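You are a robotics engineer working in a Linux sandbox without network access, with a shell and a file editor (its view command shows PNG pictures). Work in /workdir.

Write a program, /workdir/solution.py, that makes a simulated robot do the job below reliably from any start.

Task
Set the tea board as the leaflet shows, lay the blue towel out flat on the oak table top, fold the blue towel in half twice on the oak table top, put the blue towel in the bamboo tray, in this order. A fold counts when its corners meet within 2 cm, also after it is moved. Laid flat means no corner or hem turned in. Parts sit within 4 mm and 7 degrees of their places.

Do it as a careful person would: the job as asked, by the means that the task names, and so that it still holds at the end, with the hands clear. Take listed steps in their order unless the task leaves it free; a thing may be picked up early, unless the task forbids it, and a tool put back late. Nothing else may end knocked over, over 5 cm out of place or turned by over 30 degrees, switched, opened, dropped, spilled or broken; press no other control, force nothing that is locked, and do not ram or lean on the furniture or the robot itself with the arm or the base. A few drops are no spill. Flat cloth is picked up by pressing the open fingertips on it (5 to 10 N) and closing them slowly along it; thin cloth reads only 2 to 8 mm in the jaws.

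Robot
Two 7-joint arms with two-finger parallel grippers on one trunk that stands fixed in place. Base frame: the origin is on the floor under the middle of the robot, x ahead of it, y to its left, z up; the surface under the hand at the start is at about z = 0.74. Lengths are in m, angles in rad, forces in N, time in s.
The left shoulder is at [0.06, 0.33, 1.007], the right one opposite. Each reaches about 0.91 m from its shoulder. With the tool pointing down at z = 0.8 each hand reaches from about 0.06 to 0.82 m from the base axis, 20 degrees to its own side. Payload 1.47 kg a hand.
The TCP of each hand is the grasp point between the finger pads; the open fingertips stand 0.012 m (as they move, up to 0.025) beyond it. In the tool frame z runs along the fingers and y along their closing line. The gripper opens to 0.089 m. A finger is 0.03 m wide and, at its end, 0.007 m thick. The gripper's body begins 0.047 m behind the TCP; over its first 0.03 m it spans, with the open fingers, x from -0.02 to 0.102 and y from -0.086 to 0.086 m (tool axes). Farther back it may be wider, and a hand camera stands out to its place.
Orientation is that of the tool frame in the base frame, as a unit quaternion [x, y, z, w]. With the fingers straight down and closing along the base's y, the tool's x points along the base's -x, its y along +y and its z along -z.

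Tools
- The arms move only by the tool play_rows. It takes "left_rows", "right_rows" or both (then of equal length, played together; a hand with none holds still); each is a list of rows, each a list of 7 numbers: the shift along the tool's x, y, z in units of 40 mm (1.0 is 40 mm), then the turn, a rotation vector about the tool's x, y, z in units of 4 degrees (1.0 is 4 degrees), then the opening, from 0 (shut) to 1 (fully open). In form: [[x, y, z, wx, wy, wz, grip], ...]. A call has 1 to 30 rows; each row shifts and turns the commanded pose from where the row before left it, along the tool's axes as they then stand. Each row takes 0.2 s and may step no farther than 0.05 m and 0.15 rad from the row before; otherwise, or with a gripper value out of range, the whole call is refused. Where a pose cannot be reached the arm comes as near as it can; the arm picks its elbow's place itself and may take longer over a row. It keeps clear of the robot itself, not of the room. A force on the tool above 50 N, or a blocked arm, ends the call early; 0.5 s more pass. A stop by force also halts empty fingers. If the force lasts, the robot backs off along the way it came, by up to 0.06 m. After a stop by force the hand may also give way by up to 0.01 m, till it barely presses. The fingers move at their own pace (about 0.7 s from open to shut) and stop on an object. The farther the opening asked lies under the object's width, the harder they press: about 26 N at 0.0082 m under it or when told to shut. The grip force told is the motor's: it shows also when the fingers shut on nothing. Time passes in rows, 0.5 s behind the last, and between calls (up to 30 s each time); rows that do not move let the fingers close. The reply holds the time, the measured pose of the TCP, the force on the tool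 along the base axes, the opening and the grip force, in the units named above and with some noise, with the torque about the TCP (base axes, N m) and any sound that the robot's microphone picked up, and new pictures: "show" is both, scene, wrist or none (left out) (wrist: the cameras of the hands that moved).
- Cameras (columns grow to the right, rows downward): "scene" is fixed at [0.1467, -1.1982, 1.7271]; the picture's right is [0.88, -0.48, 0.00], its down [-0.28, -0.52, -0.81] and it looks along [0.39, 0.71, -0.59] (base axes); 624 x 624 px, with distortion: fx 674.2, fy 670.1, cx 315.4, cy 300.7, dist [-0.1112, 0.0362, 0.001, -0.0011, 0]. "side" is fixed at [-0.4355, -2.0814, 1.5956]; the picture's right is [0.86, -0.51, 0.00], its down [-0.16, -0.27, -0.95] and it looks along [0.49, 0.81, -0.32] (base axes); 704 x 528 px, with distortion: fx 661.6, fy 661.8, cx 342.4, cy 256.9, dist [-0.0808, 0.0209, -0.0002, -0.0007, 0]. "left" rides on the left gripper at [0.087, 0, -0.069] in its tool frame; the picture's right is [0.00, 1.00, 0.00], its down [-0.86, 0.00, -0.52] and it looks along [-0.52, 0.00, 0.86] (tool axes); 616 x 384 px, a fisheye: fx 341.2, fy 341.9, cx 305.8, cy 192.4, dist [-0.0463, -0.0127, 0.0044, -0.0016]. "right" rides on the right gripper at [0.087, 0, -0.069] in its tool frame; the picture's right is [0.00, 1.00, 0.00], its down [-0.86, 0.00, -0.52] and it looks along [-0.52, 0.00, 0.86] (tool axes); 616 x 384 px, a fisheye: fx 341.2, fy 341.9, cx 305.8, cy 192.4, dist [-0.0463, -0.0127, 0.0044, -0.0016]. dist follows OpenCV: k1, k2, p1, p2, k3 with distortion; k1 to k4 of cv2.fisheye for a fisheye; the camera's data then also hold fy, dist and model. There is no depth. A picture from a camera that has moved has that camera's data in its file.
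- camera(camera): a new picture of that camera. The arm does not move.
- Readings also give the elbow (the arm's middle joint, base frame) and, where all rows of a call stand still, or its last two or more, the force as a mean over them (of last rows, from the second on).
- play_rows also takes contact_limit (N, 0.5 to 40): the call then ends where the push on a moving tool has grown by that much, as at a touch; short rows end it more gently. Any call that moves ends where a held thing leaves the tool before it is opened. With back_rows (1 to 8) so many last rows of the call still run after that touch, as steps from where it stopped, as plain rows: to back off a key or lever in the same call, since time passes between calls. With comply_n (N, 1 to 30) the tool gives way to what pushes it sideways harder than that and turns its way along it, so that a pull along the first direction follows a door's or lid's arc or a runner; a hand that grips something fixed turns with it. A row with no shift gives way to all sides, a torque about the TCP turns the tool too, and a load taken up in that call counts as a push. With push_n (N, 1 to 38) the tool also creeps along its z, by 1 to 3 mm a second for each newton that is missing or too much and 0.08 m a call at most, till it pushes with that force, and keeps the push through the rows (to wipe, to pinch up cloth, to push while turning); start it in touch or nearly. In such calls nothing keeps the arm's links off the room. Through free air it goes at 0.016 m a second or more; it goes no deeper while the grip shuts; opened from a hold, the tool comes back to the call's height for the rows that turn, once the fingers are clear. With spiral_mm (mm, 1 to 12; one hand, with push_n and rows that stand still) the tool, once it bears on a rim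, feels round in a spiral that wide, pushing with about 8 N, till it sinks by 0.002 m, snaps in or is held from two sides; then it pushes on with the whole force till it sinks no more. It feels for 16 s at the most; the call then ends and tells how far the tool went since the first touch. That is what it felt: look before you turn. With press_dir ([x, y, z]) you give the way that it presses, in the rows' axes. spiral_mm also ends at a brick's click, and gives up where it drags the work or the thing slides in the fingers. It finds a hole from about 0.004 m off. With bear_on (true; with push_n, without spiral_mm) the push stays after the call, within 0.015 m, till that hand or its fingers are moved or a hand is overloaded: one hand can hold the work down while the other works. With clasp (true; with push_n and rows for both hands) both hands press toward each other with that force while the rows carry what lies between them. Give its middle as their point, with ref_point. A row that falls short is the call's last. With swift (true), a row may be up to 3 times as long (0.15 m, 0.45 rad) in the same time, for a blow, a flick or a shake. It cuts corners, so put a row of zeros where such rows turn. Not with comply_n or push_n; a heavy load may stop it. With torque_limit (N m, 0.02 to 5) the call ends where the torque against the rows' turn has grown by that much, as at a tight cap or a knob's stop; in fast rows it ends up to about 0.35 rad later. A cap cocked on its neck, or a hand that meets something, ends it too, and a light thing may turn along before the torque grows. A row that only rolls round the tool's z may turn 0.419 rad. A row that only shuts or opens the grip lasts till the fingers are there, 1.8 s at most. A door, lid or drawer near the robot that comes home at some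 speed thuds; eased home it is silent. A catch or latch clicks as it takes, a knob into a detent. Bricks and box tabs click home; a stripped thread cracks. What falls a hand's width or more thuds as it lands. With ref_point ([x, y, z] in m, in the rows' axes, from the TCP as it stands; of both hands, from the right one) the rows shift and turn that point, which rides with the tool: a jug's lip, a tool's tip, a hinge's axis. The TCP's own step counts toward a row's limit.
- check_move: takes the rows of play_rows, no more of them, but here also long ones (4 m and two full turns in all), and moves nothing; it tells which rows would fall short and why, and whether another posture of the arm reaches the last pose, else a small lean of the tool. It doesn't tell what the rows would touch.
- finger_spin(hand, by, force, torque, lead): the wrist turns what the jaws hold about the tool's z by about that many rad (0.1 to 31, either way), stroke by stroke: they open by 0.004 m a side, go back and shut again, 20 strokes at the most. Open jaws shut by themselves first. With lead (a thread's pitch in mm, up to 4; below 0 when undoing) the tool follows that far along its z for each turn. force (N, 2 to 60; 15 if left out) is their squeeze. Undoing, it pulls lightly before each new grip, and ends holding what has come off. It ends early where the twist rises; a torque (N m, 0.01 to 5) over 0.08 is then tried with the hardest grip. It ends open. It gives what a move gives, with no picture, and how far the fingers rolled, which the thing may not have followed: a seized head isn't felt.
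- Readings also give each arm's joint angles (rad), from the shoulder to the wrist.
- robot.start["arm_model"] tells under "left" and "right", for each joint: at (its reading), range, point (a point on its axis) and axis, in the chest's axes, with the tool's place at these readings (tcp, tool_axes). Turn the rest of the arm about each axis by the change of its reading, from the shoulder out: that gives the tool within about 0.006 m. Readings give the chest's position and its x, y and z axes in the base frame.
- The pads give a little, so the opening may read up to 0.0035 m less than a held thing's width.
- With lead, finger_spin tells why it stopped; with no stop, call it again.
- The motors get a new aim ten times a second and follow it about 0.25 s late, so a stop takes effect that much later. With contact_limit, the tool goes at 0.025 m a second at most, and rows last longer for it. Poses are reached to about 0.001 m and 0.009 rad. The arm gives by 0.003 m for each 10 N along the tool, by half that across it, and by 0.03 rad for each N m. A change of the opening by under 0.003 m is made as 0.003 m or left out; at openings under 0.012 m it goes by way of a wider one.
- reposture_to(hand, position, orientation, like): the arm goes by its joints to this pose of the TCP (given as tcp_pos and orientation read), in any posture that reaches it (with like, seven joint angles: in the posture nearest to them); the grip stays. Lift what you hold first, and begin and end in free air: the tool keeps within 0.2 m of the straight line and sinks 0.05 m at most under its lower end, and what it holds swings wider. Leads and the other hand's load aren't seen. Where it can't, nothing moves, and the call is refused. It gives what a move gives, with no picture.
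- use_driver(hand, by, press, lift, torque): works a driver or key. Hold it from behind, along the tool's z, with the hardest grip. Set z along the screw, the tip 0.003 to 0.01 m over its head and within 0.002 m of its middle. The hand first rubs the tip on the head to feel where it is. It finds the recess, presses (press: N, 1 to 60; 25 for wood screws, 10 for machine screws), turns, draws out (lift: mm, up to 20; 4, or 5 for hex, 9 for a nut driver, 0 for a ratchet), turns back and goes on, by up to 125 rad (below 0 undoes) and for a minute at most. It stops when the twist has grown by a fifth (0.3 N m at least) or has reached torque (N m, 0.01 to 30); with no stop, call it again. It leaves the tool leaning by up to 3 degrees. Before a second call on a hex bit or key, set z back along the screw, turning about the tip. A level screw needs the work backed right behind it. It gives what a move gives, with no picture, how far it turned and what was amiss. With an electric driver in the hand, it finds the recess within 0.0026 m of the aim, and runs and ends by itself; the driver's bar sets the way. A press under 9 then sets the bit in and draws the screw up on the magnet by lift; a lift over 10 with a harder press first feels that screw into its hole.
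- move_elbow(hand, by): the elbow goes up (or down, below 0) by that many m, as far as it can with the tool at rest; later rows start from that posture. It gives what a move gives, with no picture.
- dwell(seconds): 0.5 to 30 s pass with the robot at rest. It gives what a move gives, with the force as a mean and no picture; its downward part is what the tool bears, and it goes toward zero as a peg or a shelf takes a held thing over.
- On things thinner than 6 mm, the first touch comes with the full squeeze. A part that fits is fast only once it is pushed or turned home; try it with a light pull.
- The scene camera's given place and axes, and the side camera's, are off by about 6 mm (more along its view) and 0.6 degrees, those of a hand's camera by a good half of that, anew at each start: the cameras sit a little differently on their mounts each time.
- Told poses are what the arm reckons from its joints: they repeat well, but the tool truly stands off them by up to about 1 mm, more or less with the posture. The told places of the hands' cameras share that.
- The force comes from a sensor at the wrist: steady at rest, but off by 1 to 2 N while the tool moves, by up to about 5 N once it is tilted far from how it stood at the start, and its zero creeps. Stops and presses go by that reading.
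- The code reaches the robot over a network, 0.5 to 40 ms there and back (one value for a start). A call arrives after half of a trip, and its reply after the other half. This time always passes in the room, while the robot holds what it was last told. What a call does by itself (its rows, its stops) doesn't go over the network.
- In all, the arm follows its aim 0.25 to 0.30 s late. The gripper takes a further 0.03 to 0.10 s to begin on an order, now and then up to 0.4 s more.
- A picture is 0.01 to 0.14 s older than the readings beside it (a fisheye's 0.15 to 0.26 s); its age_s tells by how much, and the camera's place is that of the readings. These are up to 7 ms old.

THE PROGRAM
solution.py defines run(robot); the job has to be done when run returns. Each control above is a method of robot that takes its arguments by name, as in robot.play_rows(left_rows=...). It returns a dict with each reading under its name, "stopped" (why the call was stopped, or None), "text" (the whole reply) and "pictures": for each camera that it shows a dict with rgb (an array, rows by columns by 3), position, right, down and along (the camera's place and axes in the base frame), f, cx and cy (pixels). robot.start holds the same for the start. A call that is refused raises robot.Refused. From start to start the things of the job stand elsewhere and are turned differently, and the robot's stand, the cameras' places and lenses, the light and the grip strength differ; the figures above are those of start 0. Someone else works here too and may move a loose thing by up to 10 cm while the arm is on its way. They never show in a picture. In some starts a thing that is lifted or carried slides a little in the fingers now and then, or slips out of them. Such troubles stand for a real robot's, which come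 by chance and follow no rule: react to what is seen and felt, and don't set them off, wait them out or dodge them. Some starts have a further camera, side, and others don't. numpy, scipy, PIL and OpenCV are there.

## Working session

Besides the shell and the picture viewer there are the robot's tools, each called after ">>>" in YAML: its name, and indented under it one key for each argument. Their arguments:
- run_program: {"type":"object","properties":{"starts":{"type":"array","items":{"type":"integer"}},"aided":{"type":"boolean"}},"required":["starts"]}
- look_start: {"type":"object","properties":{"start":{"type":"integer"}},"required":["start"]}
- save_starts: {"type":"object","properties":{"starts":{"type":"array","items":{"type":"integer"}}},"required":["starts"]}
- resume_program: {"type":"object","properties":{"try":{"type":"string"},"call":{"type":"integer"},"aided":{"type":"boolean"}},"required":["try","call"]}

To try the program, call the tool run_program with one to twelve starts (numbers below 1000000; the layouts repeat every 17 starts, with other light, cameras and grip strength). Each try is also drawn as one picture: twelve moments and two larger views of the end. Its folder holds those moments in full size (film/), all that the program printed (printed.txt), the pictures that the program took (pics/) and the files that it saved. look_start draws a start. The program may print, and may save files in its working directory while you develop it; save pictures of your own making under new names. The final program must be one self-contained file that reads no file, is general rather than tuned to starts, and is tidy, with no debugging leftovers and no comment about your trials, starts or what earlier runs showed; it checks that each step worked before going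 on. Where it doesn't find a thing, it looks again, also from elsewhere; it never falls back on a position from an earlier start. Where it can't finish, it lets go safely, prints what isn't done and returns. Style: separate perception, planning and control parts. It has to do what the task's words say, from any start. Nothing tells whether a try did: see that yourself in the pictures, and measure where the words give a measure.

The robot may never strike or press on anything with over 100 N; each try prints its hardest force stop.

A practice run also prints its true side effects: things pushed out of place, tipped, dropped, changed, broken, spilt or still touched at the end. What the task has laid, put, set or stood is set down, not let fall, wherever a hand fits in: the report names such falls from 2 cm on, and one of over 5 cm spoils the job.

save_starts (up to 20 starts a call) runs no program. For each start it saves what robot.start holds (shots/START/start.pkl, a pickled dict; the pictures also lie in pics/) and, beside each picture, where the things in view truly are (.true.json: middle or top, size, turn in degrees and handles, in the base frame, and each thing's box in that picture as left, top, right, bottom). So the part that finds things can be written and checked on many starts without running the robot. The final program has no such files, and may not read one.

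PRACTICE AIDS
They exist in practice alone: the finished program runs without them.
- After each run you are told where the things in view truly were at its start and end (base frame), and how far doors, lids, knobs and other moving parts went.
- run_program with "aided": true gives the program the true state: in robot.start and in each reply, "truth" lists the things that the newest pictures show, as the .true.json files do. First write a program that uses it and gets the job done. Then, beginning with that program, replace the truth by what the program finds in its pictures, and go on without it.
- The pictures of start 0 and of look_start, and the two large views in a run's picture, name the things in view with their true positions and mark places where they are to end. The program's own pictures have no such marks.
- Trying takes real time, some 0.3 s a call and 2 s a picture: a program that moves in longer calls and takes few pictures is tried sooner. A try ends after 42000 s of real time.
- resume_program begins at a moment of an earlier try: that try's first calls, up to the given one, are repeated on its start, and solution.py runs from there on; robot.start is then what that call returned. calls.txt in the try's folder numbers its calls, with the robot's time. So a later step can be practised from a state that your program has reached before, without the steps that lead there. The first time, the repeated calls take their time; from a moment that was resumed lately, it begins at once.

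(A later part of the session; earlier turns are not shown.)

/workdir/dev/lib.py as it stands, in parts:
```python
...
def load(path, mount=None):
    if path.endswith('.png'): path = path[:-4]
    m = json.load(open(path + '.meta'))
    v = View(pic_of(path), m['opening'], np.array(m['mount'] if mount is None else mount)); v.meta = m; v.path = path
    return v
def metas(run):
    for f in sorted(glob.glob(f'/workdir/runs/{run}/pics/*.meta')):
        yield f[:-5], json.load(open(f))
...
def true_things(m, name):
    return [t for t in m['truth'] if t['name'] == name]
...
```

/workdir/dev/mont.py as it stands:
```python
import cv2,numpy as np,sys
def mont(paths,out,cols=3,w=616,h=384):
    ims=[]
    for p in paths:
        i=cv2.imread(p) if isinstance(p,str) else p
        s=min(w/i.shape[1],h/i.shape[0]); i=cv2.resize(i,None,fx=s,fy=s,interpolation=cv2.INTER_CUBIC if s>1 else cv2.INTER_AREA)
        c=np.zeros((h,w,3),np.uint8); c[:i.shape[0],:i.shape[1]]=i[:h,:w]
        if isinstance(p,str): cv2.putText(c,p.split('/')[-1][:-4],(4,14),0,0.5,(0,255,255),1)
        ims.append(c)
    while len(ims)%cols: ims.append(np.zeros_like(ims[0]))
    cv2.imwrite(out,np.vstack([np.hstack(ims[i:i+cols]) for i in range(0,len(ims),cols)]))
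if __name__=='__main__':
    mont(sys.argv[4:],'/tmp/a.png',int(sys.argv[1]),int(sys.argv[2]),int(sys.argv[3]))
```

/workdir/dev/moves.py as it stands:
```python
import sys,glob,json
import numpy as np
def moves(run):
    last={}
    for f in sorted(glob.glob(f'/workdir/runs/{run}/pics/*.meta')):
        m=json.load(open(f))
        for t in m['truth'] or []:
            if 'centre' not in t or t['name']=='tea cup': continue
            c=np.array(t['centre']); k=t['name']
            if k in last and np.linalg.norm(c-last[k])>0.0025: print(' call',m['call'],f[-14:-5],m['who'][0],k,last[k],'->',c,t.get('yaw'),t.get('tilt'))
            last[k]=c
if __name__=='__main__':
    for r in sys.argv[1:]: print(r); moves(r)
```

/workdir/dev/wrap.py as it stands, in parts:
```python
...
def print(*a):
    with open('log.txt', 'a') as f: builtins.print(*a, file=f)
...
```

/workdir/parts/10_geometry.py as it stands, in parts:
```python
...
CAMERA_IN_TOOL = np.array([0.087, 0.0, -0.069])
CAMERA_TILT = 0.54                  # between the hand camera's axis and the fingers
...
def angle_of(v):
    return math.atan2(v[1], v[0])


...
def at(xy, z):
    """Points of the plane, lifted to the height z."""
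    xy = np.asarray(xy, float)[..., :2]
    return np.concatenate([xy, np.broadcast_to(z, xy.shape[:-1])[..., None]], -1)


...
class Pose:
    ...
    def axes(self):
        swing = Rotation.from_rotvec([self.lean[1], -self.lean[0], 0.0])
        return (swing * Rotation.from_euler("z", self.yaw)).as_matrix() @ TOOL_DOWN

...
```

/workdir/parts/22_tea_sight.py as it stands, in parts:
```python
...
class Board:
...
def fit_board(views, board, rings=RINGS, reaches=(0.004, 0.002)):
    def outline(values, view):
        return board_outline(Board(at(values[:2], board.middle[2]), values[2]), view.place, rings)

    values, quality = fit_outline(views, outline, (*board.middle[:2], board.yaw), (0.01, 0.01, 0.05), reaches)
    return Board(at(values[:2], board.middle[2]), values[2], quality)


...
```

>>> run_program:
  starts: [0,2,4,5,8,9,10,13]
  aided: true

```text
start 0: the program ran to its end; ended at 246 s after 156 calls; force stops 0; side effects: none; picture: runs/008_start0/film.png
truly, at the start (base frame, m): tea board middle [0.66, -0.407, 0.748], turned -89.0 degrees; clay teapot middle [0.502, -0.495, 0.772], turned 179.0 degrees; tea infuser middle [0.403, -0.421, 0.759], turned -100.0 degrees; teapot lid middle [0.495, -0.362, 0.756], turned -91.0 degrees; tea cup middle [0.496, -0.182, 0.76], turned 107.0 degrees; tea cup middle [0.408, -0.296, 0.76], turned 3.0 degrees; tea cup middle [0.609, -0.19, 0.76], turned 135.0 degrees; tea cup middle [0.499, -0.28, 0.76], turned -60.0 degrees; blue towel middle [0.584, -0.027, 0.759], its own corners [[0.627, 0.016, 0.748], [0.61, -0.097, 0.741], [0.575, -0.031, 0.787], [0.605, 0.104, 0.741]], 29% lying open; oak table top top [0.665, -0.09, 0.74], turned -90.0 degrees; cloth tray top [0.48,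 0.26, 0.745], turned -90.0 degrees; bamboo tray middle [0.48, 0.26, 0.751], turned -90.0 degrees; tea set leaflet middle [0.87, -0.343, 0.873], turned -87.0 degrees
truly, at the end (base frame, m): tea board middle [0.655, -0.41, 0.748], turned -88.0 degrees; clay teapot middle [0.653, -0.342, 0.784], turned -89.0 degrees; tea infuser middle [0.654, -0.343, 0.799], turned -91.0 degrees; teapot lid middle [0.654, -0.343, 0.827], turned -93.0 degrees; tea cup middle [0.496, -0.182, 0.76], turned 107.0 degrees; tea cup middle [0.408, -0.296, 0.76], turned 3.0 degrees; tea cup middle [0.609, -0.19, 0.76], turned 135.0 degrees; tea cup middle [0.695, -0.496, 0.772], turned -63.0 degrees; blue towel middle [0.584, -0.027, 0.759], its own corners [[0.627, 0.016, 0.748], [0.61, -0.097, 0.741], [0.575, -0.031, 0.787], [0.605, 0.104, 0.741]], 29% lying open; oak table top top [0.665, -0.09, 0.74], turned -90.0 degrees; cloth tray top [0.48, 0.26, 0.745], turned -90.0 degrees; tea set leaflet middle [0.87, -0.343, 0.873], turned -87.0 degrees; bamboo tray middle [0.48, 0.26, 0.751], turned -90.0 degrees
FAILED ValueError('The truth value of an array with more than one element is ambiguous. Use a.any() or a.all()')

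start 2: the program ran to its end; ended at 101 s after 69 calls; force stops 0; side effects: none; picture: runs/008_start2/film.png
truly, at the start (base frame, m): tea board middle [0.482, -0.299, 0.748], turned -89.0 degrees; clay teapot middle [0.297, -0.469, 0.772], turned -54.0 degrees; tea infuser middle [0.273, -0.253, 0.759], turned -122.0 degrees; teapot lid middle [0.305, -0.344, 0.756], turned -88.0 degrees; tea cup middle [0.198, -0.107, 0.76], turned -62.0 degrees; tea cup middle [0.443, -0.119, 0.76], turned 63.0 degrees; tea cup middle [0.278, -0.062, 0.76], turned 103.0 degrees; tea cup middle [0.342, -0.154, 0.76], turned -90.0 degrees; blue towel middle [0.38, 0.051, 0.759], its own corners [[0.415, 0.106, 0.749], [0.419, -0.016, 0.741], [0.364, -0.002, 0.757], [0.368, 0.187, 0.741]], 29% lying open; oak table top top [0.515, -0.04, 0.74], turned -90.0 degrees; cloth tray top [0.33, 0.31, 0.745], turned -90.0 degrees; bamboo tray middle [0.33, 0.31, 0.751], turned -90.0 degrees; tea set leaflet middle [0.707, -0.315, 0.873], turned -94.0 degrees
truly, at the end (base frame, m): tea board middle [0.482, -0.298, 0.748], turned -89.0 degrees; clay teapot middle [0.479, -0.229, 0.784], turned -88.0 degrees; tea infuser middle [0.48, -0.23, 0.799], turned -126.0 degrees; teapot lid middle [0.479, -0.23, 0.827], turned -89.0 degrees; tea cup middle [0.198, -0.107, 0.76], turned -62.0 degrees; tea cup middle [0.519, -0.386, 0.772], turned 62.0 degrees; tea cup middle [0.278, -0.062, 0.76], turned 103.0 degrees; tea cup middle [0.342, -0.154, 0.76], turned -90.0 degrees; blue towel middle [0.38, 0.051, 0.759], its own corners [[0.415, 0.106, 0.749], [0.419, -0.016, 0.741], [0.364, -0.002, 0.757], [0.368, 0.187, 0.741]], 29% lying open; oak table top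 top [0.515, -0.04, 0.74], turned -90.0 degrees; cloth tray top [0.33, 0.31, 0.745], turned -90.0 degrees; tea set leaflet middle [0.707, -0.315, 0.873], turned -94.0 degrees; bamboo tray middle [0.33, 0.31, 0.751], turned -90.0 degrees
FAILED ValueError('The truth value of an array with more than one element is ambiguous. Use a.any() or a.all()')

start 4: the program ran to its end; ended at 139 s after 71 calls; force stops 0; side effects: none; picture: runs/008_start4/film.png
truly, at the start (base frame, m): tea board middle [0.55, -0.218, 0.748], turned -85.0 degrees; clay teapot middle [0.38, -0.404, 0.772], turned -16.0 degrees; tea infuser middle [0.306, -0.269, 0.759], turned -91.0 degrees; teapot lid middle [0.391, -0.273, 0.756], turned -101.0 degrees; tea cup middle [0.283, -0.054, 0.76], turned -82.0 degrees; tea cup middle [0.386, -0.04, 0.76], turned 117.0 degrees; tea cup middle [0.307, -0.181, 0.76], turned -143.0 degrees; tea cup middle [0.391, -0.184, 0.76], turned -125.0 degrees; blue towel middle [0.441, 0.11, 0.759], its own corners [[0.48, 0.161, 0.741], [0.463, 0.041, 0.741], [0.437, 0.128, 0.787], [0.421, 0.226, 0.741]], 26% lying open; oak table top top [0.565, 0.01, 0.74], turned -90.0 degrees; cloth tray top [0.38, 0.36, 0.745], turned -90.0 degrees; bamboo tray middle [0.38, 0.36, 0.751], turned -90.0 degrees; tea set leaflet middle [0.776, -0.229, 0.873], turned -88.0 degrees
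truly, at the end (base frame, m): tea board middle [0.55, -0.218, 0.748], turned -85.0 degrees; clay teapot middle [0.544, -0.151, 0.784], turned -84.0 degrees; tea infuser middle [0.306, -0.269, 0.759], turned -91.0 degrees; teapot lid middle [0.391, -0.273, 0.756], turned -101.0 degrees; tea cup middle [0.283, -0.054, 0.76], turned -82.0 degrees; tea cup middle [0.386, -0.04, 0.76], turned 117.0 degrees; tea cup middle [0.307, -0.181, 0.76], turned -143.0 degrees; tea cup middle [0.391, -0.184, 0.76], turned -125.0 degrees; blue towel middle [0.441, 0.11, 0.759], its own corners [[0.48, 0.161, 0.741], [0.463, 0.041, 0.741], [0.437, 0.128, 0.787], [0.421, 0.226, 0.741]], 26% lying open; oak table top top [0.565, 0.01, 0.74], turned -90.0 degrees; cloth tray top [0.38, 0.36, 0.745], turned -90.0 degrees; bamboo tray middle [0.38, 0.36, 0.751], turned -90.0 degrees
FAILED Unfinished('the teapot is not in its place')

start 5: the program ran to its end; ended at 118 s after 81 calls; force stops 0; side effects: none; picture: runs/008_start5/film.png
truly, at the start (base frame, m): tea board middle [0.508, -0.208, 0.748], turned -89.0 degrees; clay teapot middle [0.331, -0.415, 0.772], turned -112.0 degrees; tea infuser middle [0.248, -0.252, 0.759], turned -52.0 degrees; teapot lid middle [0.305, -0.147, 0.756], turned 81.0 degrees; tea cup middle [0.213, -0.045, 0.76], turned 28.0 degrees; tea cup middle [0.328, -0.036, 0.76], turned -83.0 degrees; tea cup middle [0.35, -0.261, 0.76], turned -89.0 degrees; tea cup middle [0.427, -0.02, 0.76], turned -134.0 degrees; blue towel middle [0.429, 0.145, 0.757], its own corners [[0.466, 0.195, 0.745], [0.459, 0.072, 0.741], [0.281, 0.133, 0.741], [0.445, 0.275, 0.741]], 34% lying open; oak table top top [0.515, 0.06, 0.74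], turned -90.0 degrees; cloth tray top [0.33, 0.41, 0.745], turned -90.0 degrees; tea set leaflet middle [0.714, -0.14, 0.873], turned -89.0 degrees; bamboo tray middle [0.33, 0.41, 0.751], turned -90.0 degrees
truly, at the end (base frame, m): tea board middle [0.508, -0.208, 0.748], turned -89.0 degrees; clay teapot middle [0.508, -0.139, 0.784], turned -89.0 degrees; tea infuser middle [0.509, -0.14, 0.799], turned -54.0 degrees; teapot lid middle [0.509, -0.141, 0.827], turned 85.0 degrees; tea cup middle [0.213, -0.045, 0.76], turned 28.0 degrees; tea cup middle [0.328, -0.036, 0.76], turned -83.0 degrees; tea cup middle [0.546, -0.297, 0.772], turned -86.0 degrees; tea cup middle [0.427, -0.02, 0.76], turned -134.0 degrees; blue towel middle [0.429, 0.145, 0.757], its own corners [[0.466, 0.195, 0.745], [0.459, 0.072, 0.741], [0.281, 0.133, 0.741], [0.445, 0.275, 0.741]], 34% lying open; oak table top top [0.515, 0.06, 0.74], turned -90.0 degrees; cloth tray top [0.33, 0.41, 0.745], turned -90.0 degrees; tea set leaflet middle [0.714, -0.14, 0.873], turned -89.0 degrees; bamboo tray middle [0.33, 0.41, 0.751], turned -90.0 degrees
FAILED ValueError('The truth value of an array with more than one element is ambiguous. Use a.any() or a.all()')

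start 8: the program ran to its end; ended at 30 s after 18 calls; force stops 0; side effects: none; picture: runs/008_start8/film.png
truly, at the start (base frame, m): tea board middle [0.548, -0.4, 0.748], turned 90.0 degrees; clay teapot middle [0.337, -0.476, 0.772], turned -87.0 degrees; tea infuser middle [0.294, -0.276, 0.759], turned -92.0 degrees; teapot lid middle [0.437, -0.595, 0.756], turned 72.0 degrees; tea cup middle [0.452, -0.138, 0.76], turned -83.0 degrees; tea cup middle [0.377, -0.126, 0.76], turned -66.0 degrees; tea cup middle [0.299, -0.184, 0.76], turned 99.0 degrees; tea cup middle [0.402, -0.312, 0.76], turned 42.0 degrees; blue towel middle [0.433, 0.002, 0.76], its own corners [[0.466, 0.054, 0.746], [0.467, -0.063, 0.741], [0.454, -0.002, 0.799], [0.426, 0.123, 0.742]], 24% lying open; oak table top top [0.565, -0.09, 0.74], turned -90.0 degrees; cloth tray top [0.38, 0.26, 0.745], turned -90.0 degrees; bamboo tray middle [0.38, 0.26, 0.751], turned -90.0 degrees; tea set leaflet middle [0.748, -0.289, 0.873], turned -91.0 degrees
truly, at the end (base frame, m): tea board middle [0.548, -0.4, 0.748], turned 90.0 degrees; clay teapot middle [0.337, -0.476, 0.772], turned -87.0 degrees; tea infuser middle [0.294, -0.276, 0.759], turned -92.0 degrees; teapot lid middle [0.437, -0.595, 0.756], turned 72.0 degrees; tea cup middle [0.452, -0.138, 0.76], turned -83.0 degrees; tea cup middle [0.377, -0.126, 0.76], turned -66.0 degrees; tea cup middle [0.299, -0.184, 0.76], turned 99.0 degrees; tea cup middle [0.402, -0.312, 0.76], turned 42.0 degrees; blue towel middle [0.433, 0.002, 0.76], its own corners [[0.466, 0.054, 0.746], [0.467, -0.063, 0.741], [0.454, -0.002, 0.799], [0.426, 0.123, 0.742]], 24% lying open; oak table top top [0.565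, -0.09, 0.74], turned -90.0 degrees; cloth tray top [0.38, 0.26, 0.745], turned -90.0 degrees; bamboo tray middle [0.38, 0.26, 0.751], turned -90.0 degrees
FAILED ValueError('max() iterable argument is empty')

start 9: the program ran to its end; ended at 181 s after 105 calls; force stops 0; side effects: none; picture: runs/008_start9/film.png
truly, at the start (base frame, m): tea board middle [0.527, -0.21, 0.748], turned 91.0 degrees; clay teapot middle [0.302, -0.382, 0.772], turned -122.0 degrees; tea infuser middle [0.276, -0.227, 0.759], turned -69.0 degrees; teapot lid middle [0.371, -0.246, 0.756], turned 93.0 degrees; tea cup middle [0.48, 0.006, 0.76], turned 49.0 degrees; tea cup middle [0.397, -0.083, 0.76], turned -171.0 degrees; tea cup middle [0.316, 0.069, 0.76], turned -101.0 degrees; tea cup middle [0.318, -0.096, 0.76], turned 136.0 degrees; blue towel middle [0.421, 0.157, 0.758], its own corners [[0.467, 0.205, 0.741], [0.452, 0.084, 0.741], [0.404, 0.15, 0.781], [0.41, 0.29, 0.741]], 28% lying open; oak table top top [0.565, 0.06, 0.74], turned -90.0 degrees; cloth tray top [0.38, 0.41, 0.745], turned -90.0 degrees; bamboo tray middle [0.38, 0.41, 0.751], turned -90.0 degrees; tea set leaflet middle [0.743, -0.18, 0.873], turned -93.0 degrees
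truly, at the end (base frame, m): tea board middle [0.527, -0.21, 0.748], turned 91.0 degrees; clay teapot middle [0.526, -0.278, 0.786], turned 91.0 degrees; tea infuser middle [0.528, -0.277, 0.801], turned -66.0 degrees; teapot lid middle [0.371, -0.246, 0.756], turned 93.0 degrees; tea cup middle [0.48, 0.006, 0.76], turned 49.0 degrees; tea cup middle [0.397, -0.083, 0.76], turned -171.0 degrees; tea cup middle [0.316, 0.069, 0.76], turned -101.0 degrees; tea cup middle [0.318, -0.096, 0.76], turned 136.0 degrees; blue towel middle [0.421, 0.157, 0.758], its own corners [[0.467, 0.205, 0.741], [0.452, 0.084, 0.741], [0.404, 0.15, 0.781], [0.41, 0.29, 0.741]], 28% lying open; oak table top top [0.565, 0.06, 0.74], turned -90.0 degrees; cloth tray top [0.38, 0.41, 0.745], turned -90.0 degrees; bamboo tray middle [0.38, 0.41, 0.751], turned -90.0 degrees
FAILED Unfinished('the infuser is not in its place')

start 10: the program ran to its end; ended at 30 s after 17 calls; force stops 0; side effects: none; picture: runs/008_start10/film.png
truly, at the start (base frame, m): tea board middle [0.555, -0.304, 0.748], turned -86.0 degrees; clay teapot middle [0.37, -0.434, 0.772], turned 88.0 degrees; tea infuser middle [0.328, -0.306, 0.759], turned -113.0 degrees; teapot lid middle [0.319, 0.04, 0.756], turned 77.0 degrees; tea cup middle [0.302, -0.123, 0.76], turned -64.0 degrees; tea cup middle [0.528, -0.071, 0.76], turned 135.0 degrees; tea cup middle [0.282, -0.202, 0.76], turned -83.0 degrees; tea cup middle [0.388, -0.216, 0.76], turned -105.0 degrees; blue towel middle [0.456, 0.087, 0.758], its own corners [[0.495, 0.136, 0.748], [0.493, 0.02, 0.741], [0.335, 0.015, 0.751], [0.443, 0.21, 0.741]], 34% lying open; oak table top top [0.565, 0.01, 0.74], turned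 -90.0 degrees; cloth tray top [0.38, 0.36, 0.745], turned -90.0 degrees; bamboo tray middle [0.38, 0.36, 0.751], turned -90.0 degrees; tea set leaflet middle [0.765, -0.234, 0.873], turned -92.0 degrees
truly, at the end (base frame, m): tea board middle [0.555, -0.304, 0.748], turned -86.0 degrees; clay teapot middle [0.37, -0.434, 0.772], turned 88.0 degrees; tea infuser middle [0.328, -0.306, 0.759], turned -113.0 degrees; teapot lid middle [0.319, 0.04, 0.756], turned 77.0 degrees; tea cup middle [0.302, -0.123, 0.76], turned -64.0 degrees; tea cup middle [0.528, -0.071, 0.76], turned 135.0 degrees; tea cup middle [0.282, -0.202, 0.76], turned -83.0 degrees; tea cup middle [0.388, -0.216, 0.76], turned -105.0 degrees; blue towel middle [0.456, 0.087, 0.758], its own corners [[0.495, 0.136, 0.748], [0.493, 0.02, 0.741], [0.335, 0.015, 0.751], [0.443, 0.21, 0.741]], 34% lying open; oak table top top [0.565, 0.01, 0.74], turned -90.0 degrees; cloth tray top [0.38, 0.36, 0.745], turned -90.0 degrees; bamboo tray middle [0.38, 0.36, 0.751], turned -90.0 degrees
FAILED ValueError('max() iterable argument is empty')

start 13: the program ran to its end; ended at 100 s after 70 calls; force stops 0; side effects: none; picture: runs/008_start13/film.png
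truly, at the start (base frame, m): tea board middle [0.636, -0.327, 0.748], turned -90.0 degrees; clay teapot middle [0.44, -0.492, 0.772], turned 136.0 degrees; tea infuser middle [0.401, -0.34, 0.759], turned -84.0 degrees; teapot lid middle [0.501, -0.28, 0.756], turned -84.0 degrees; tea cup middle [0.411, -0.169, 0.76], turned 63.0 degrees; tea cup middle [0.561, -0.086, 0.76], turned 121.0 degrees; tea cup middle [0.364, -0.246, 0.76], turned -100.0 degrees; tea cup middle [0.489, -0.197, 0.76], turned -83.0 degrees; blue towel middle [0.542, 0.053, 0.757], its own corners [[0.578, 0.115, 0.745], [0.584, -0.014, 0.741], [0.414, -0.001, 0.741], [0.52, 0.179, 0.741]], 31% lying open; oak table top top [0.665, -0.04, 0.74], turned -90.0 degrees; cloth tray top [0.48, 0.31, 0.745], turned -90.0 degrees; bamboo tray middle [0.48, 0.31, 0.751], turned -90.0 degrees
truly, at the end (base frame, m): tea board middle [0.635, -0.327, 0.748], turned -90.0 degrees; clay teapot middle [0.634, -0.259, 0.784], turned -90.0 degrees; tea infuser middle [0.633, -0.258, 0.799], turned -85.0 degrees; teapot lid middle [0.633, -0.258, 0.827], turned -85.0 degrees; tea cup middle [0.411, -0.169, 0.76], turned 63.0 degrees; tea cup middle [0.561, -0.086, 0.76], turned 121.0 degrees; tea cup middle [0.364, -0.246, 0.76], turned -100.0 degrees; tea cup middle [0.672, -0.349, 0.772], turned -82.0 degrees; blue towel middle [0.542, 0.053, 0.757], its own corners [[0.578, 0.115, 0.745], [0.584, -0.014, 0.741], [0.414, -0.001, 0.741], [0.52, 0.179, 0.741]], 31% lying open; oak table top top [0.665, -0.04, 0.74], turned -90.0 degrees; cloth tray top [0.48, 0.31, 0.745], turned -90.0 degrees; tea set leaflet middle [0.833, -0.277, 0.873], turned -92.0 degrees; bamboo tray middle [0.48, 0.31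, 0.751], turned -90.0 degrees
FAILED ValueError('The truth value of an array with more than one element is ambiguous. Use a.any() or a.all()')
```

```bash
cd /workdir; for s in 0 2 4 5 9 13; do echo "== $s"; grep '^   [a-z]' runs/008_start$s/log.txt | cut -c1-150 | tr -s ' ' | tr '\n' ';'; echo; done; python3 dev/moves.py 008_start0 008_start9 | cut -c1-140; grep -c '!!' runs/008*/trace.txt
```

```text
== 0
 board moved Board(middle=array([ 0.6609, -0.4095, 0.74 ]), yaw=np.float64(4.72929600798055), quality=0.8611799702528508) Board(middle=array([ 0.6; board moved Board(middle=array([ 0.6659, -0.4143, 0.74 ]), yaw=np.float64(4.732895226114277), quality=0.7611111111111111) Board(middle=array([ 0.; in hand [0. 0. 0.] 0.0; lower: ended [ 0.8 -0.2 3.2]; board moved Board(middle=array([ 0.6612, -0.4085, 0.74 ]), yaw=np.float64(4.737797524438729), quality=0.7482014388489209) Board(middle=array([ 0.; board moved Board(middle=array([ 0.6633, -0.4129, 0.74 ]), yaw=np.float64(4.736351572807514), quality=0.8888888888888888) Board(middle=array([ 0.; in hand [0. 0. 0.] 0.0; lower: ended [ 0.3 -1. 3. ]; seated: teapot [ 0.7 -3.9 0. ] 0.71 dz -7.6; spout -1.2648170585728016; in hand [0. 0. 0.] 0.0; lower: ended [ 0.7 -1.1 2.8]; seated: teapot [ 4.3 -3.2 0. ] 0.58 dz 2.5; spout -6.264817058572821; board moved Board(middle=array([ 0.6585, -0.4081, 0.74 ]), yaw=np.float64(4.734464202492176), quality=0.7537878787878788) Board(middle=array([ 0.; in hand [0. 0. 0.] 0.0; lower: ended [1.2 0.5 3.2]; seated: teapot [ 2.9 -1.5 0. ] 0.54 dz -8.3; spout -1.3139929396697199; in hand [ 0.8 -2.5 -1.1] 0.63; lower: ended [-0.2 0.4 4.7]; seated: infuser [1.2 0.1 0. ] 0.84 dz -1.7; in hand [0. 0. 0.] 0.48; lower: ended [-0.2 0.9 4.2]; seated: lid [-1.3 -0.2 0. ] 0.56 dz -0.9; in hand [ 0.5 -2.8 -1.4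] 1.0; lower: ended [ 0.3 -0.4 -3.3]; seated: cup [1.5 0.1 0. ] 0.69 dz -3.4;
== 2
 in hand [0. 0. 0.] 0.0; lower: ended [0.7 0. 0.3]; seated: teapot [ 1.1 -0.3 0. ] 0.67 dz -3.6; spout 0.8021071864224232; in hand [ 1.2 0.2 -0.1] 0.74; lower: ended [0.4 0.1 8.4]; seated: infuser [-1.8 0.3 0. ] 0.86 dz 2.6; in hand [0. 0. 0.] 0.55; lower: ended [ 0.1 -0.6 -0.7]; seated: lid [-1.1 0.1 0. ] 0.6 dz 1.3; in hand [1.4 0.8 0.9] 0.96; lower: ended [0.6 0.3 0.9]; seated: cup [-0.7 0. 0. ] 0.88 dz 1.2;
== 4
 in hand [0. 0. 0.] 0.0; lower: ended [0.2 0.2 2.3]; seated: teapot [ 3.1 -1.7 0. ] 0.54 dz -4.6; spout 0.24374047169189741;
== 5
 in hand [0. 0. 0.] 0.0; lower: ended [-0.1 -1.1 2.3]; seated: teapot [1.2 0.5 0. ] 0.83 dz -1.2; spout -0.06493417331128926; in hand [-0.2 1.9 1. ] 0.9; lower: ended [ 0.8 -0.3 7.8]; seated: infuser [ 0.1 -1.5 0. ] 0.94 dz 1.3; in hand [-1.6 2.1 0.3] 0.77; lower: ended [-0.6 1. 0.5]; seated: lid [ 0.3 -0.3 0. ] 0.67 dz 1.8; in hand [-0.9 1.9 6.4] 1.0; lower: ended [-0.5 0.2 -0.3]; seated: cup [-1.4 -0.2 0. ] 0.98 dz 0.2;
== 9
 in hand [0.5 1.6 2.1] 0.69; lower: ended [0.8 0.4 5.1]; seated: teapot [1. 0.4 0. ] 0.77 dz 0.7; spout 0.27002318730296476; in hand [-0.2 1.2 1.5] 0.87; lower: ended [ 0.5 0.5 11.7]; board moved Board(middle=array([ 0.5263, -0.2082, 0.74 ]), yaw=np.float64(1.5835368256396727), quality=0.8375988832014891) Board(middle=array([ 0; board moved Board(middle=array([ 0.5277, -0.2118, 0.74 ]), yaw=np.float64(1.5802856601949635), quality=0.41005291005291) Board(middle=array([ 0.5; board moved Board(middle=array([ 0.5272, -0.2076, 0.74 ]), yaw=np.float64(1.5890108125147948), quality=0.86) Board(middle=array([ 0.5278, -0.212 ; board moved Board(middle=array([ 0.5278, -0.212 , 0.74 ]), yaw=np.float64(1.5795718063357398), quality=0.4034391534391534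) Board(middle=array([ 0; board moved Board(middle=array([ 0.5265, -0.2081, 0.74 ]), yaw=np.float64(1.583269244154597), quality=0.9496124031007752) Board(middle=array([ 0.; board moved Board(middle=array([ 0.5274, -0.2119, 0.74 ]), yaw=np.float64(1.581106040430517), quality=0.42989417989417983) Board(middle=array([ 0;
== 13
 in hand [0. 0. 0.] 0.0; lower: ended [ 0.3 -0.1 4.3]; seated: teapot [-0.6 1. 0. ] 0.67 dz 1.2; spout -0.7704359697730228; in hand [ 0.7 -1.3 2.8] 0.85; lower: ended [-0.2 -1.3 10.5]; seated: infuser [-1.3 -1.7 0. ] 0.65 dz 2.7; in hand [ 3.6 -2.7 4. ] 0.7; lower: ended [ 0.9 -0.5 4.3]; seated: lid [-0.6 -0.2 0. ] 0.54 dz 3.8; in hand [-0.1 -1.8 1.7] 0.93; lower: ended [ 0.2 -0.2 1.4]; seated: cup [0.1 0.2 0. ] 0.83 dz 1.3;
008_start0
 call 40 049_right take_and_set clay teapot [ 0.502 -0.495  0.772] -> [ 0.655 -0.339  0.795] -90.0 0
 call 47 058_right hover clay teapot [ 0.655 -0.339  0.795] -> [ 0.656 -0.339  0.784] -90.0 0
 call 68 084_right take_and_set tea board [ 0.659 -0.407  0.748] -> [ 0.659 -0.41   0.748] -89.0 0
 call 68 084_right take_and_set clay teapot [ 0.656 -0.339  0.784] -> [ 0.654 -0.34   0.796] -89.0 0
 call 74 091_right hover clay teapot [ 0.654 -0.34   0.796] -> [ 0.654 -0.34   0.784] -89.0 0
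 call 83 101_right take_and_set clay teapot [ 0.654 -0.34   0.784] -> [ 0.654 -0.34   0.798] -89.0 0
 call 89 108_right hover clay teapot [ 0.654 -0.34   0.798] -> [ 0.653 -0.341  0.784] -95.0 0
 call 111 135_right take_and_set clay teapot [ 0.653 -0.341  0.784] -> [ 0.649 -0.342  0.798] -89.0 0
 call 117 141_right hover clay teapot [ 0.649 -0.342  0.798] -> [ 0.652 -0.342  0.784] -89.0 0
 call 124 149_right take_and_set tea infuser [ 0.403 -0.421  0.759] -> [ 0.656 -0.344  0.844] -96.0 3
 call 130 156_right hover tea infuser [ 0.656 -0.344  0.844] -> [ 0.655 -0.341  0.799] -94.0 0
 call 137 164_right take_and_set teapot lid [ 0.495 -0.362  0.756] -> [ 0.657 -0.344  0.844] -92.0 0
 call 143 170_right hover teapot lid [ 0.657 -0.344  0.844] -> [ 0.654 -0.343  0.827] -93.0 0
008_start9
 call 26 033_right take_and_set clay teapot [ 0.302 -0.382  0.772] -> [ 0.526 -0.276  0.797] 91.0 0
 call 32 040_right hover clay teapot [ 0.526 -0.276  0.797] -> [ 0.526 -0.278  0.787] 91.0 5
 call 39 048_right take_and_set tea infuser [ 0.276 -0.227  0.759] -> [ 0.528 -0.277  0.843] -69.0 0
 call 45 056_right hover tea infuser [ 0.528 -0.277  0.843] -> [ 0.528 -0.277  0.801] -66.0 5
runs/008_start0/trace.txt:13
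runs/008_start10/trace.txt:2
runs/008_start13/trace.txt:3
runs/008_start2/trace.txt:2
runs/008_start4/trace.txt:3
runs/008_start5/trace.txt:2
runs/008_start8/trace.txt:3
runs/008_start9/trace.txt:3
```

```bash
cd /workdir && grep -h '!!' runs/008_start*/trace.txt | sed 's/.*!!/!!/' | cut -c1-200 | sed 's/[0-9.]\+/N/g' | sort | uniq -c | sort -rn | head -5; grep '!!' runs/008_start0/trace.txt | cut -c1-330 | head -8; cat > /tmp/t5.py <<'EOF'
exec(open('/workdir/dev/lib.py').read())
for run in sys.argv[1:]:
    L=list(metas(run)); mount=np.array(L[-1][1]['mount']); print(run,np.round(mount*1000,1))
    for f,m in L[:26]:
        t=true_things(m,'tea board')
        if not t: continue
        v=load(f,mount); t=t[0]
        b=Board(at(t['centre'][:2],0.74),math.radians(t['yaw'])); b2=fit_board([v],b,reaches=(0.006,0.004,0.002))
        if b2.quality>0.3: print('  ',f[-9:-6],m['who'][0][:10].ljust(10),np.round(v.place,2),'cam yaw %4d'%np.degrees(angle_of(v.axes[0])),np.round((b2.middle-b.middle)[:2]*1000,1),round(np.degrees(b2.yaw-b.yaw),1),round(b2.quality,2), json.load(open(f+'.json')).get('age_s'))
EOF
python3 /tmp/t5.py 008_start0 008_start9
```

```text
     20 !! right hand out of reach, approached as far as the arm can: row N
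      8 !! left hand out of reach, approached as far as the arm can: row N
      3 !! right hand out of reach, approached as far as the arm can: row N (row N: joint N at its end (N is at the shoulder); short by N m and N rad)
2 t=3.1 real=9 park/travel/raise_elbow  | l [0.33, 0.4192, 1.0403] F[0.2, 0.2, 0.0] op0.0889 ff0 q7 -2.85 !! left hand out of reach, approached as far as the arm can: row 1
8 t=13.8 real=44 look_from/travel/raise_elbow  | r [0.6127, -0.3954, 0.916] F[-0.1, 0.2, 0.4] op0.0889 ff0 q7 -2.92 !! right hand out of reach, approached as far as the arm can: row 1
18 t=37.8 real=97 look_from/travel/raise_elbow  | r [0.2994, -0.201, 1.0704] F[-0.2, 0.2, 0.1] op0.0889 ff0 q7 -2.98 !! right hand out of reach, approached as far as the arm can: row 1
20 t=42.0 real=108 lookout/look_from/travel  | r [0.3008, 0.1001, 1.0681] F[-0.5, 0.1, 0.0] op0.0889 ff0 q7 -1.72 !! right hand out of reach, approached as far as the arm can: row 7 (row 7: joint 1 at its end (1 is at the shoulder); short by 0.024 m and 0.0 rad)
21 t=42.8 real=110 look_from/travel/raise_elbow  | r [0.3006, 0.1, 1.0679] F[-0.4, 0.2, 0.0] op0.0889 ff0 q7 -1.72 !! right hand out of reach, approached as far as the arm can: row 1
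23 t=45.0 real=113 lookout/look_from/travel  | r [0.2992, 0.1004, 1.0684] F[-0.1, 0.3, 0.0] op0.0889 ff0 q7 -1.71 !! right hand out of reach, approached as far as the arm can: row 1 (row 1: joint 1 at its end (1 is at the shoulder); short by 0.023 m and 0.0 rad)
24 t=45.8 real=115 look_from/travel/raise_elbow  | r [0.2993, 0.1001, 1.0684] F[-0.5, 0.3, 0.2] op0.0889 ff0 q7 -1.73 !! right hand out of reach, approached as far as the arm can: row 1
26 t=47.9 real=119 lookout/look_from/travel  | r [0.3004, 0.1006, 1.0695] F[-0.4, 0.7, 0.2] op0.0889 ff0 q7 -1.72 !! right hand out of reach, approached as far as the arm can: row 1 (row 1: joint 1 at its end (1 is at the shoulder); short by 0.023 m and 0.0 rad)
008_start0 [ 0.4 -1.6  2.4  3.   4.8  4.9]
   005 lookout    [0.36 0.02 1.16] cam yaw   90 [ 0.3 -2. ] -0.1 0.92 0.241
   007 lookout    [ 0.36 -0.35  1.17] cam yaw   76 [ 1.4 -2.4] 0.2 1.0 0.242
   011 calibrate  [ 0.53 -0.37  0.98] cam yaw   73 [ 0.8 -2.9] -0.1 0.84 0.231
   013 calibrate  [ 0.66 -0.35  0.98] cam yaw    0 [ 1.  -2.4] -0.0 0.86 0.239
   016 calibrate  [ 0.65 -0.41  1.05] cam yaw  -89 [ 1.  -2.6] 0.1 0.95 0.258
   018 calibrate  [ 0.67 -0.51  0.97] cam yaw -173 [ 0.8 -2.2] -0.1 0.78 0.253
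   034 lookout    [0.25 0.1  1.17] cam yaw   90 [ 6.  -7.6] 0.2 0.77 0.231
   038 lookout    [ 0.43 -0.49  1.17] cam yaw   57 [ 0.7 -1.3] 0.1 1.0 0.241
   041 measure_po [ 0.64 -0.5   0.95] cam yaw  -90 [ 1.1 -1.2] 0.1 0.4 0.241
   043 hover      [ 0.5  -0.59  0.93] cam yaw -179 [ 2.2 -1.5] -0.2 0.72 0.262
   049 take_and_s [ 0.75 -0.34  0.86] cam yaw  -88 [ 1.6 -3.6] -0.2 0.53 0.243
   058 hover      [ 0.75 -0.34  0.94] cam yaw  -88 [ 0.7 -3.6] 0.1 0.59 0.25
   062 lookout    [0.36 0.02 1.16] cam yaw   90 [ 4.3 -6.1] 0.4 0.94 0.23
   066 lookout    [ 0.36 -0.35  1.17] cam yaw   77 [-0.7 -1. ] 0.4 0.78 0.242
   071 lookout    [0.25 0.17 1.16] cam yaw   90 [ 1.3 -2.2] 0.4 0.96 0.235
   073 lookout    [ 0.44 -0.49  1.17] cam yaw   57 [-2.   0.3] 0.3 0.73 0.238
   076 measure_po [ 0.65 -0.2   0.96] cam yaw    0 [-0.3  0.6] -0.4 0.38 0.257
   078 hover      [ 0.74 -0.34  0.94] cam yaw  -89 [ 1.  -0.1] 0.7 0.37 0.248
   084 take_and_s [ 0.74 -0.34  0.86] cam yaw  -88 [1.5 0.9] 0.4 0.34 0.245
   091 hover      [ 0.74 -0.34  0.94] cam yaw  -88 [0.8 0.3] 0.3 0.37 0.255
   093 measure_po [ 0.66 -0.49  0.96] cam yaw -178 [-1.6 -2.5] 0.1 0.34 0.24
   096 hover      [ 0.74 -0.35  0.94] cam yaw  -88 [0.9 0.5] 0.2 0.34 0.262
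   101 take_and_s [ 0.74 -0.34  0.86] cam yaw  -88 [1.  0.9] 1.2 0.32 0.232
   108 hover      [ 0.75 -0.34  0.94] cam yaw  -88 [-0.2  0.9] 0.7 0.35 0.251
008_start9 [-0.2  2.2 -6.7  3.2  0.1  1.9]
   005 lookout    [0.36 0.02 1.17] cam yaw   89 [-0.4 -0.3] -0.3 0.94 0.223
   007 lookout    [ 0.36 -0.35  1.18] cam yaw   76 [-0.5  2.6] -0.2 0.98 0.225
   010 calibrate  [ 0.38 -0.21  0.99] cam yaw   90 [-0.3  1.7] -0.4 0.86 0.209
   012 calibrate  [ 0.52 -0.15  0.99] cam yaw    0 [-0.7  1.9] -0.3 0.89 0.206
   015 calibrate  [ 0.5  -0.21  1.06] cam yaw  -89 [-0.5  1.8] -0.3 0.9 0.223
   017 calibrate  [ 0.53 -0.31  0.98] cam yaw -173 [-0.9  2.1] -0.3 0.78 0.228
   021 measure_po [ 0.22 -0.5   0.96] cam yaw  148 [1.9 3. ] -0.3 0.77 0.229
   026 hover      [ 0.22 -0.33  0.94] cam yaw   57 [1.  2.8] -0.4 0.77 0.216
   033 take_and_s [ 0.62 -0.27  0.87] cam yaw  -89 [-0.8  2.1] -0.2 0.51 0.211
   040 hover      [ 0.61 -0.27  0.95] cam yaw  -89 [-0.4  1.5] -0.3 0.57 0.217
   048 take_and_s [ 0.61 -0.26  0.95] cam yaw  -79 [-0.4  1.6] -0.2 0.56 0.214
   056 hover      [ 0.61 -0.26  0.95] cam yaw  -80 [-0.1  1.6] -0.2 0.58 0.217
   059 lookout    [0.36 0.02 1.17] cam yaw   90 [-0.6 -0.6] -0.4 0.76 0.201
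   061 lookout    [ 0.36 -0.35  1.17] cam yaw   76 [-0.5  1.8] -0.3 0.77 0.223
   064 lookout    [ 0.25 -0.2   1.17] cam yaw   90 [0.9 0.6] -0.5 0.87 0.23
   066 lookout    [0.25 0.17 1.17] cam yaw   90 [ 0.7 -1.8] -0.7 0.36 0.225
   071 lookout    [0.36 0.02 1.17] cam yaw   90 [-0.6 -0.7] -0.4 0.79 0.222
   074 lookout    [ 0.36 -0.35  1.17] cam yaw   76 [-0.5  1.7] -0.3 0.78 0.21
   076 lookout    [ 0.25 -0.2   1.17] cam yaw   90 [1.1 0.9] -0.4 0.87 0.21
   079 lookout    [0.25 0.17 1.17] cam yaw   90 [ 0.5 -2.3] -0.9 0.39 0.198
   084 lookout    [0.36 0.02 1.18] cam yaw   90 [0.1 2.5] -0.0 0.74 0.214
   086 lookout    [ 0.36 -0.35  1.17] cam yaw   76 [-0.4  1.1] -0.3 0.76 0.208
   089 lookout    [ 0.25 -0.2   1.17] cam yaw   90 [1.3 0.7] -0.4 0.87 0.212
```

```bash
cd /workdir && cat > /tmp/t6.py <<'EOF'
exec(open('/workdir/dev/lib.py').read())
import re
s,c=math.sin(CAMERA_TILT),math.cos(CAMERA_TILT)
CA=np.array([[0, 1, 0], [-c, 0, -s], [-s, 0, c]])
for run in sys.argv[1:]:
    last=None;n=0;print(run)
    for l in open(f'runs/{run}/trace.txt'):
        m=re.search(r'\| r (\[.*?\])',l)
        if m: last=np.array(eval(m.group(1)))
        if ' camera ' in l and n<9:
            n+=1
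            d=json.load(open(f'runs/{run}/'+l.split()[2][:-4]+'.json'))
            A=np.array([d[k] for k in('right','down','along')]); R=A.T@CA
            off=np.array(d['position'])-last-R@CAMERA_IN_TOOL
            print('  base',np.round(off*1000,1),'tool',np.round(R.T@off*1000,1))
print(d)
EOF
python3 /tmp/t6.py 008_start0 008_start9 008_start5
```

```text
008_start0
  base [ 1.2 -1.6  0.6] tool [-0.9 -1.6 -1. ]
  base [ 1.5 -2.1  0.7] tool [-1.5 -1.7 -1.4]
  base [ 1.1 -1.8  0.8] tool [-1.6 -1.5 -0.8]
  base [ 0.5 -2.6  0.8] tool [-2.3  0.4 -1.6]
  base [-0.3 -2.   0.5] tool [ 0.   2.  -0.5]
  base [ 0.3 -1.1  0.4] tool [ 1.2 -0.2 -0.3]
  base [ 1.4 -2.1  0.7] tool [-1.  -2.1 -1.2]
  base [ 1.4 -1.7  0.6] tool [-1.  -1.7 -1.1]
  base [ 1.  -2.4  0.6] tool [-1.7 -1.5 -1.4]
008_start9
  base [-0.2  1.6  0.7] tool [ 0.4  1.6 -0.5]
  base [-0.3  1.4  0.5] tool [ 0.8  1.3 -0.2]
  base [-0.5  1.7  0.9] tool [ 0.5  1.7 -0.9]
  base [-0.8  0.9  0.8] tool [ 1.1 -0.8 -0.5]
  base [-1.6  1.3  0.5] tool [-1.  -1.3 -1.3]
  base [-1.3  2.4  0.9] tool [-2.4  1.  -1.2]
  base [-0.6  2.   0.7] tool [-1.5  1.5 -0.5]
  base [-0.6  1.2  0.9] tool [ 1.2  0.7 -0.9]
  base [-1.6  1.8  0.8] tool [-1.6 -1.8 -0.7]
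008_start5
  base [1.8 1.6 0.6] tool [-1.4  1.6 -1.3]
  base [1.2 1.2 0.5] tool [-0.6  1.4 -0.9]
  base [1.  1.5 0.9] tool [-1.   1.5 -0.9]
  base [0.6 0.8 0.5] tool [ 0.9  0.6 -0.3]
  base [-0.1  1.7  0.5] tool [ 0.2 -1.7 -0.5]
  base [0.7 2.1 0.8] tool [-1.9 -0.9 -1. ]
  base [1.1 1.9 1. ] tool [-2.3 -0.3 -0.7]
  base [0.2 2.1 0.6] tool [-0.6 -2.  -0.6]
  base [-0.1  1.8  0.9] tool [-0.1 -1.8 -0.9]
{'position': [0.5963, -0.135, 0.8605], 'right': [0.0198, -0.9998, 0.0016], 'down': [-0.8566, -0.0162, 0.5157], 'along': [-0.5156, -0.0115, -0.8568], 'f': 341.2, 'cx': 305.8, 'cy': 192.4, 'fy': 341.9, 'dist': [-0.0463, -0.0127, 0.0044, -0.0016], 'model': 'fisheye', 'age_s': 0.232}
```

```bash
cd /workdir && cat > /tmp/t7.py <<'EOF'
exec(open('/workdir/dev/lib.py').read())
s,c=math.sin(CAMERA_TILT),math.cos(CAMERA_TILT)
CA=np.array([[0, 1, 0], [-c, 0, -s], [-s, 0, c]])
O=[];Rr=[]
for k in range(17):
    d=pickle.load(open(f'shots/{k}/start.pkl','rb'))
    for h in('left','right'):
        p=d['pictures'][h]; A=np.array([p[k] for k in('right','down','along')]); R=Rotation.from_quat(d[h+'_orientation']).as_matrix()
        O.append(R.T@(np.array(p['position'])-d[h+'_tcp_pos'])); Rr.append(Rotation.from_matrix(A@R@CA.T).as_rotvec())
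O=np.array(O)*1000;Rr=np.array(Rr)*1000
print(O.mean(0),O.std(0),Rr.mean(0),Rr.std(0)); print(np.round(np.hstack([O,Rr])[:12],1))
print(d['left_orientation'],d['left_tcp_pos'])
EOF
python3 /tmp/t7.py
```

```text
[ 8.67181444e+01  3.93541993e-02 -6.90173042e+01] [0.84324818 0.87827966 0.80126948] [2.93399282 0.14490579 0.09461471] [1.14694252 1.2036581  0.96924762]
[[ 87.   -0.  -68.5   2.8  -0.9   0.3]
 [ 86.1  -1.7 -69.4   3.1  -0.3  -0.6]
 [ 86.7  -0.4 -68.9   3.2  -1.1  -1.6]
 [ 86.6   1.6 -69.5   3.5  -0.5  -2.4]
 [ 86.3  -0.2 -68.7   1.1   0.1   0.3]
 [ 88.1   0.1 -69.3   1.9   0.2   1. ]
 [ 86.5  -0.5 -68.7   3.1  -0.3   0.6]
 [ 87.    2.2 -69.7   2.3   0.4  -0. ]
 [ 86.7   0.  -68.8   2.9  -1.4   0.3]
 [ 87.   -2.  -69.5   2.1  -3.1  -0.1]
 [ 86.9  -0.4 -68.6   5.4   0.2   0.1]
 [ 86.2   1.5 -69.5   4.2   0.9   0.2]]
[-0.001, 1.0, 0.0, 0.0] [0.4355, 0.1582, 0.9971]
```

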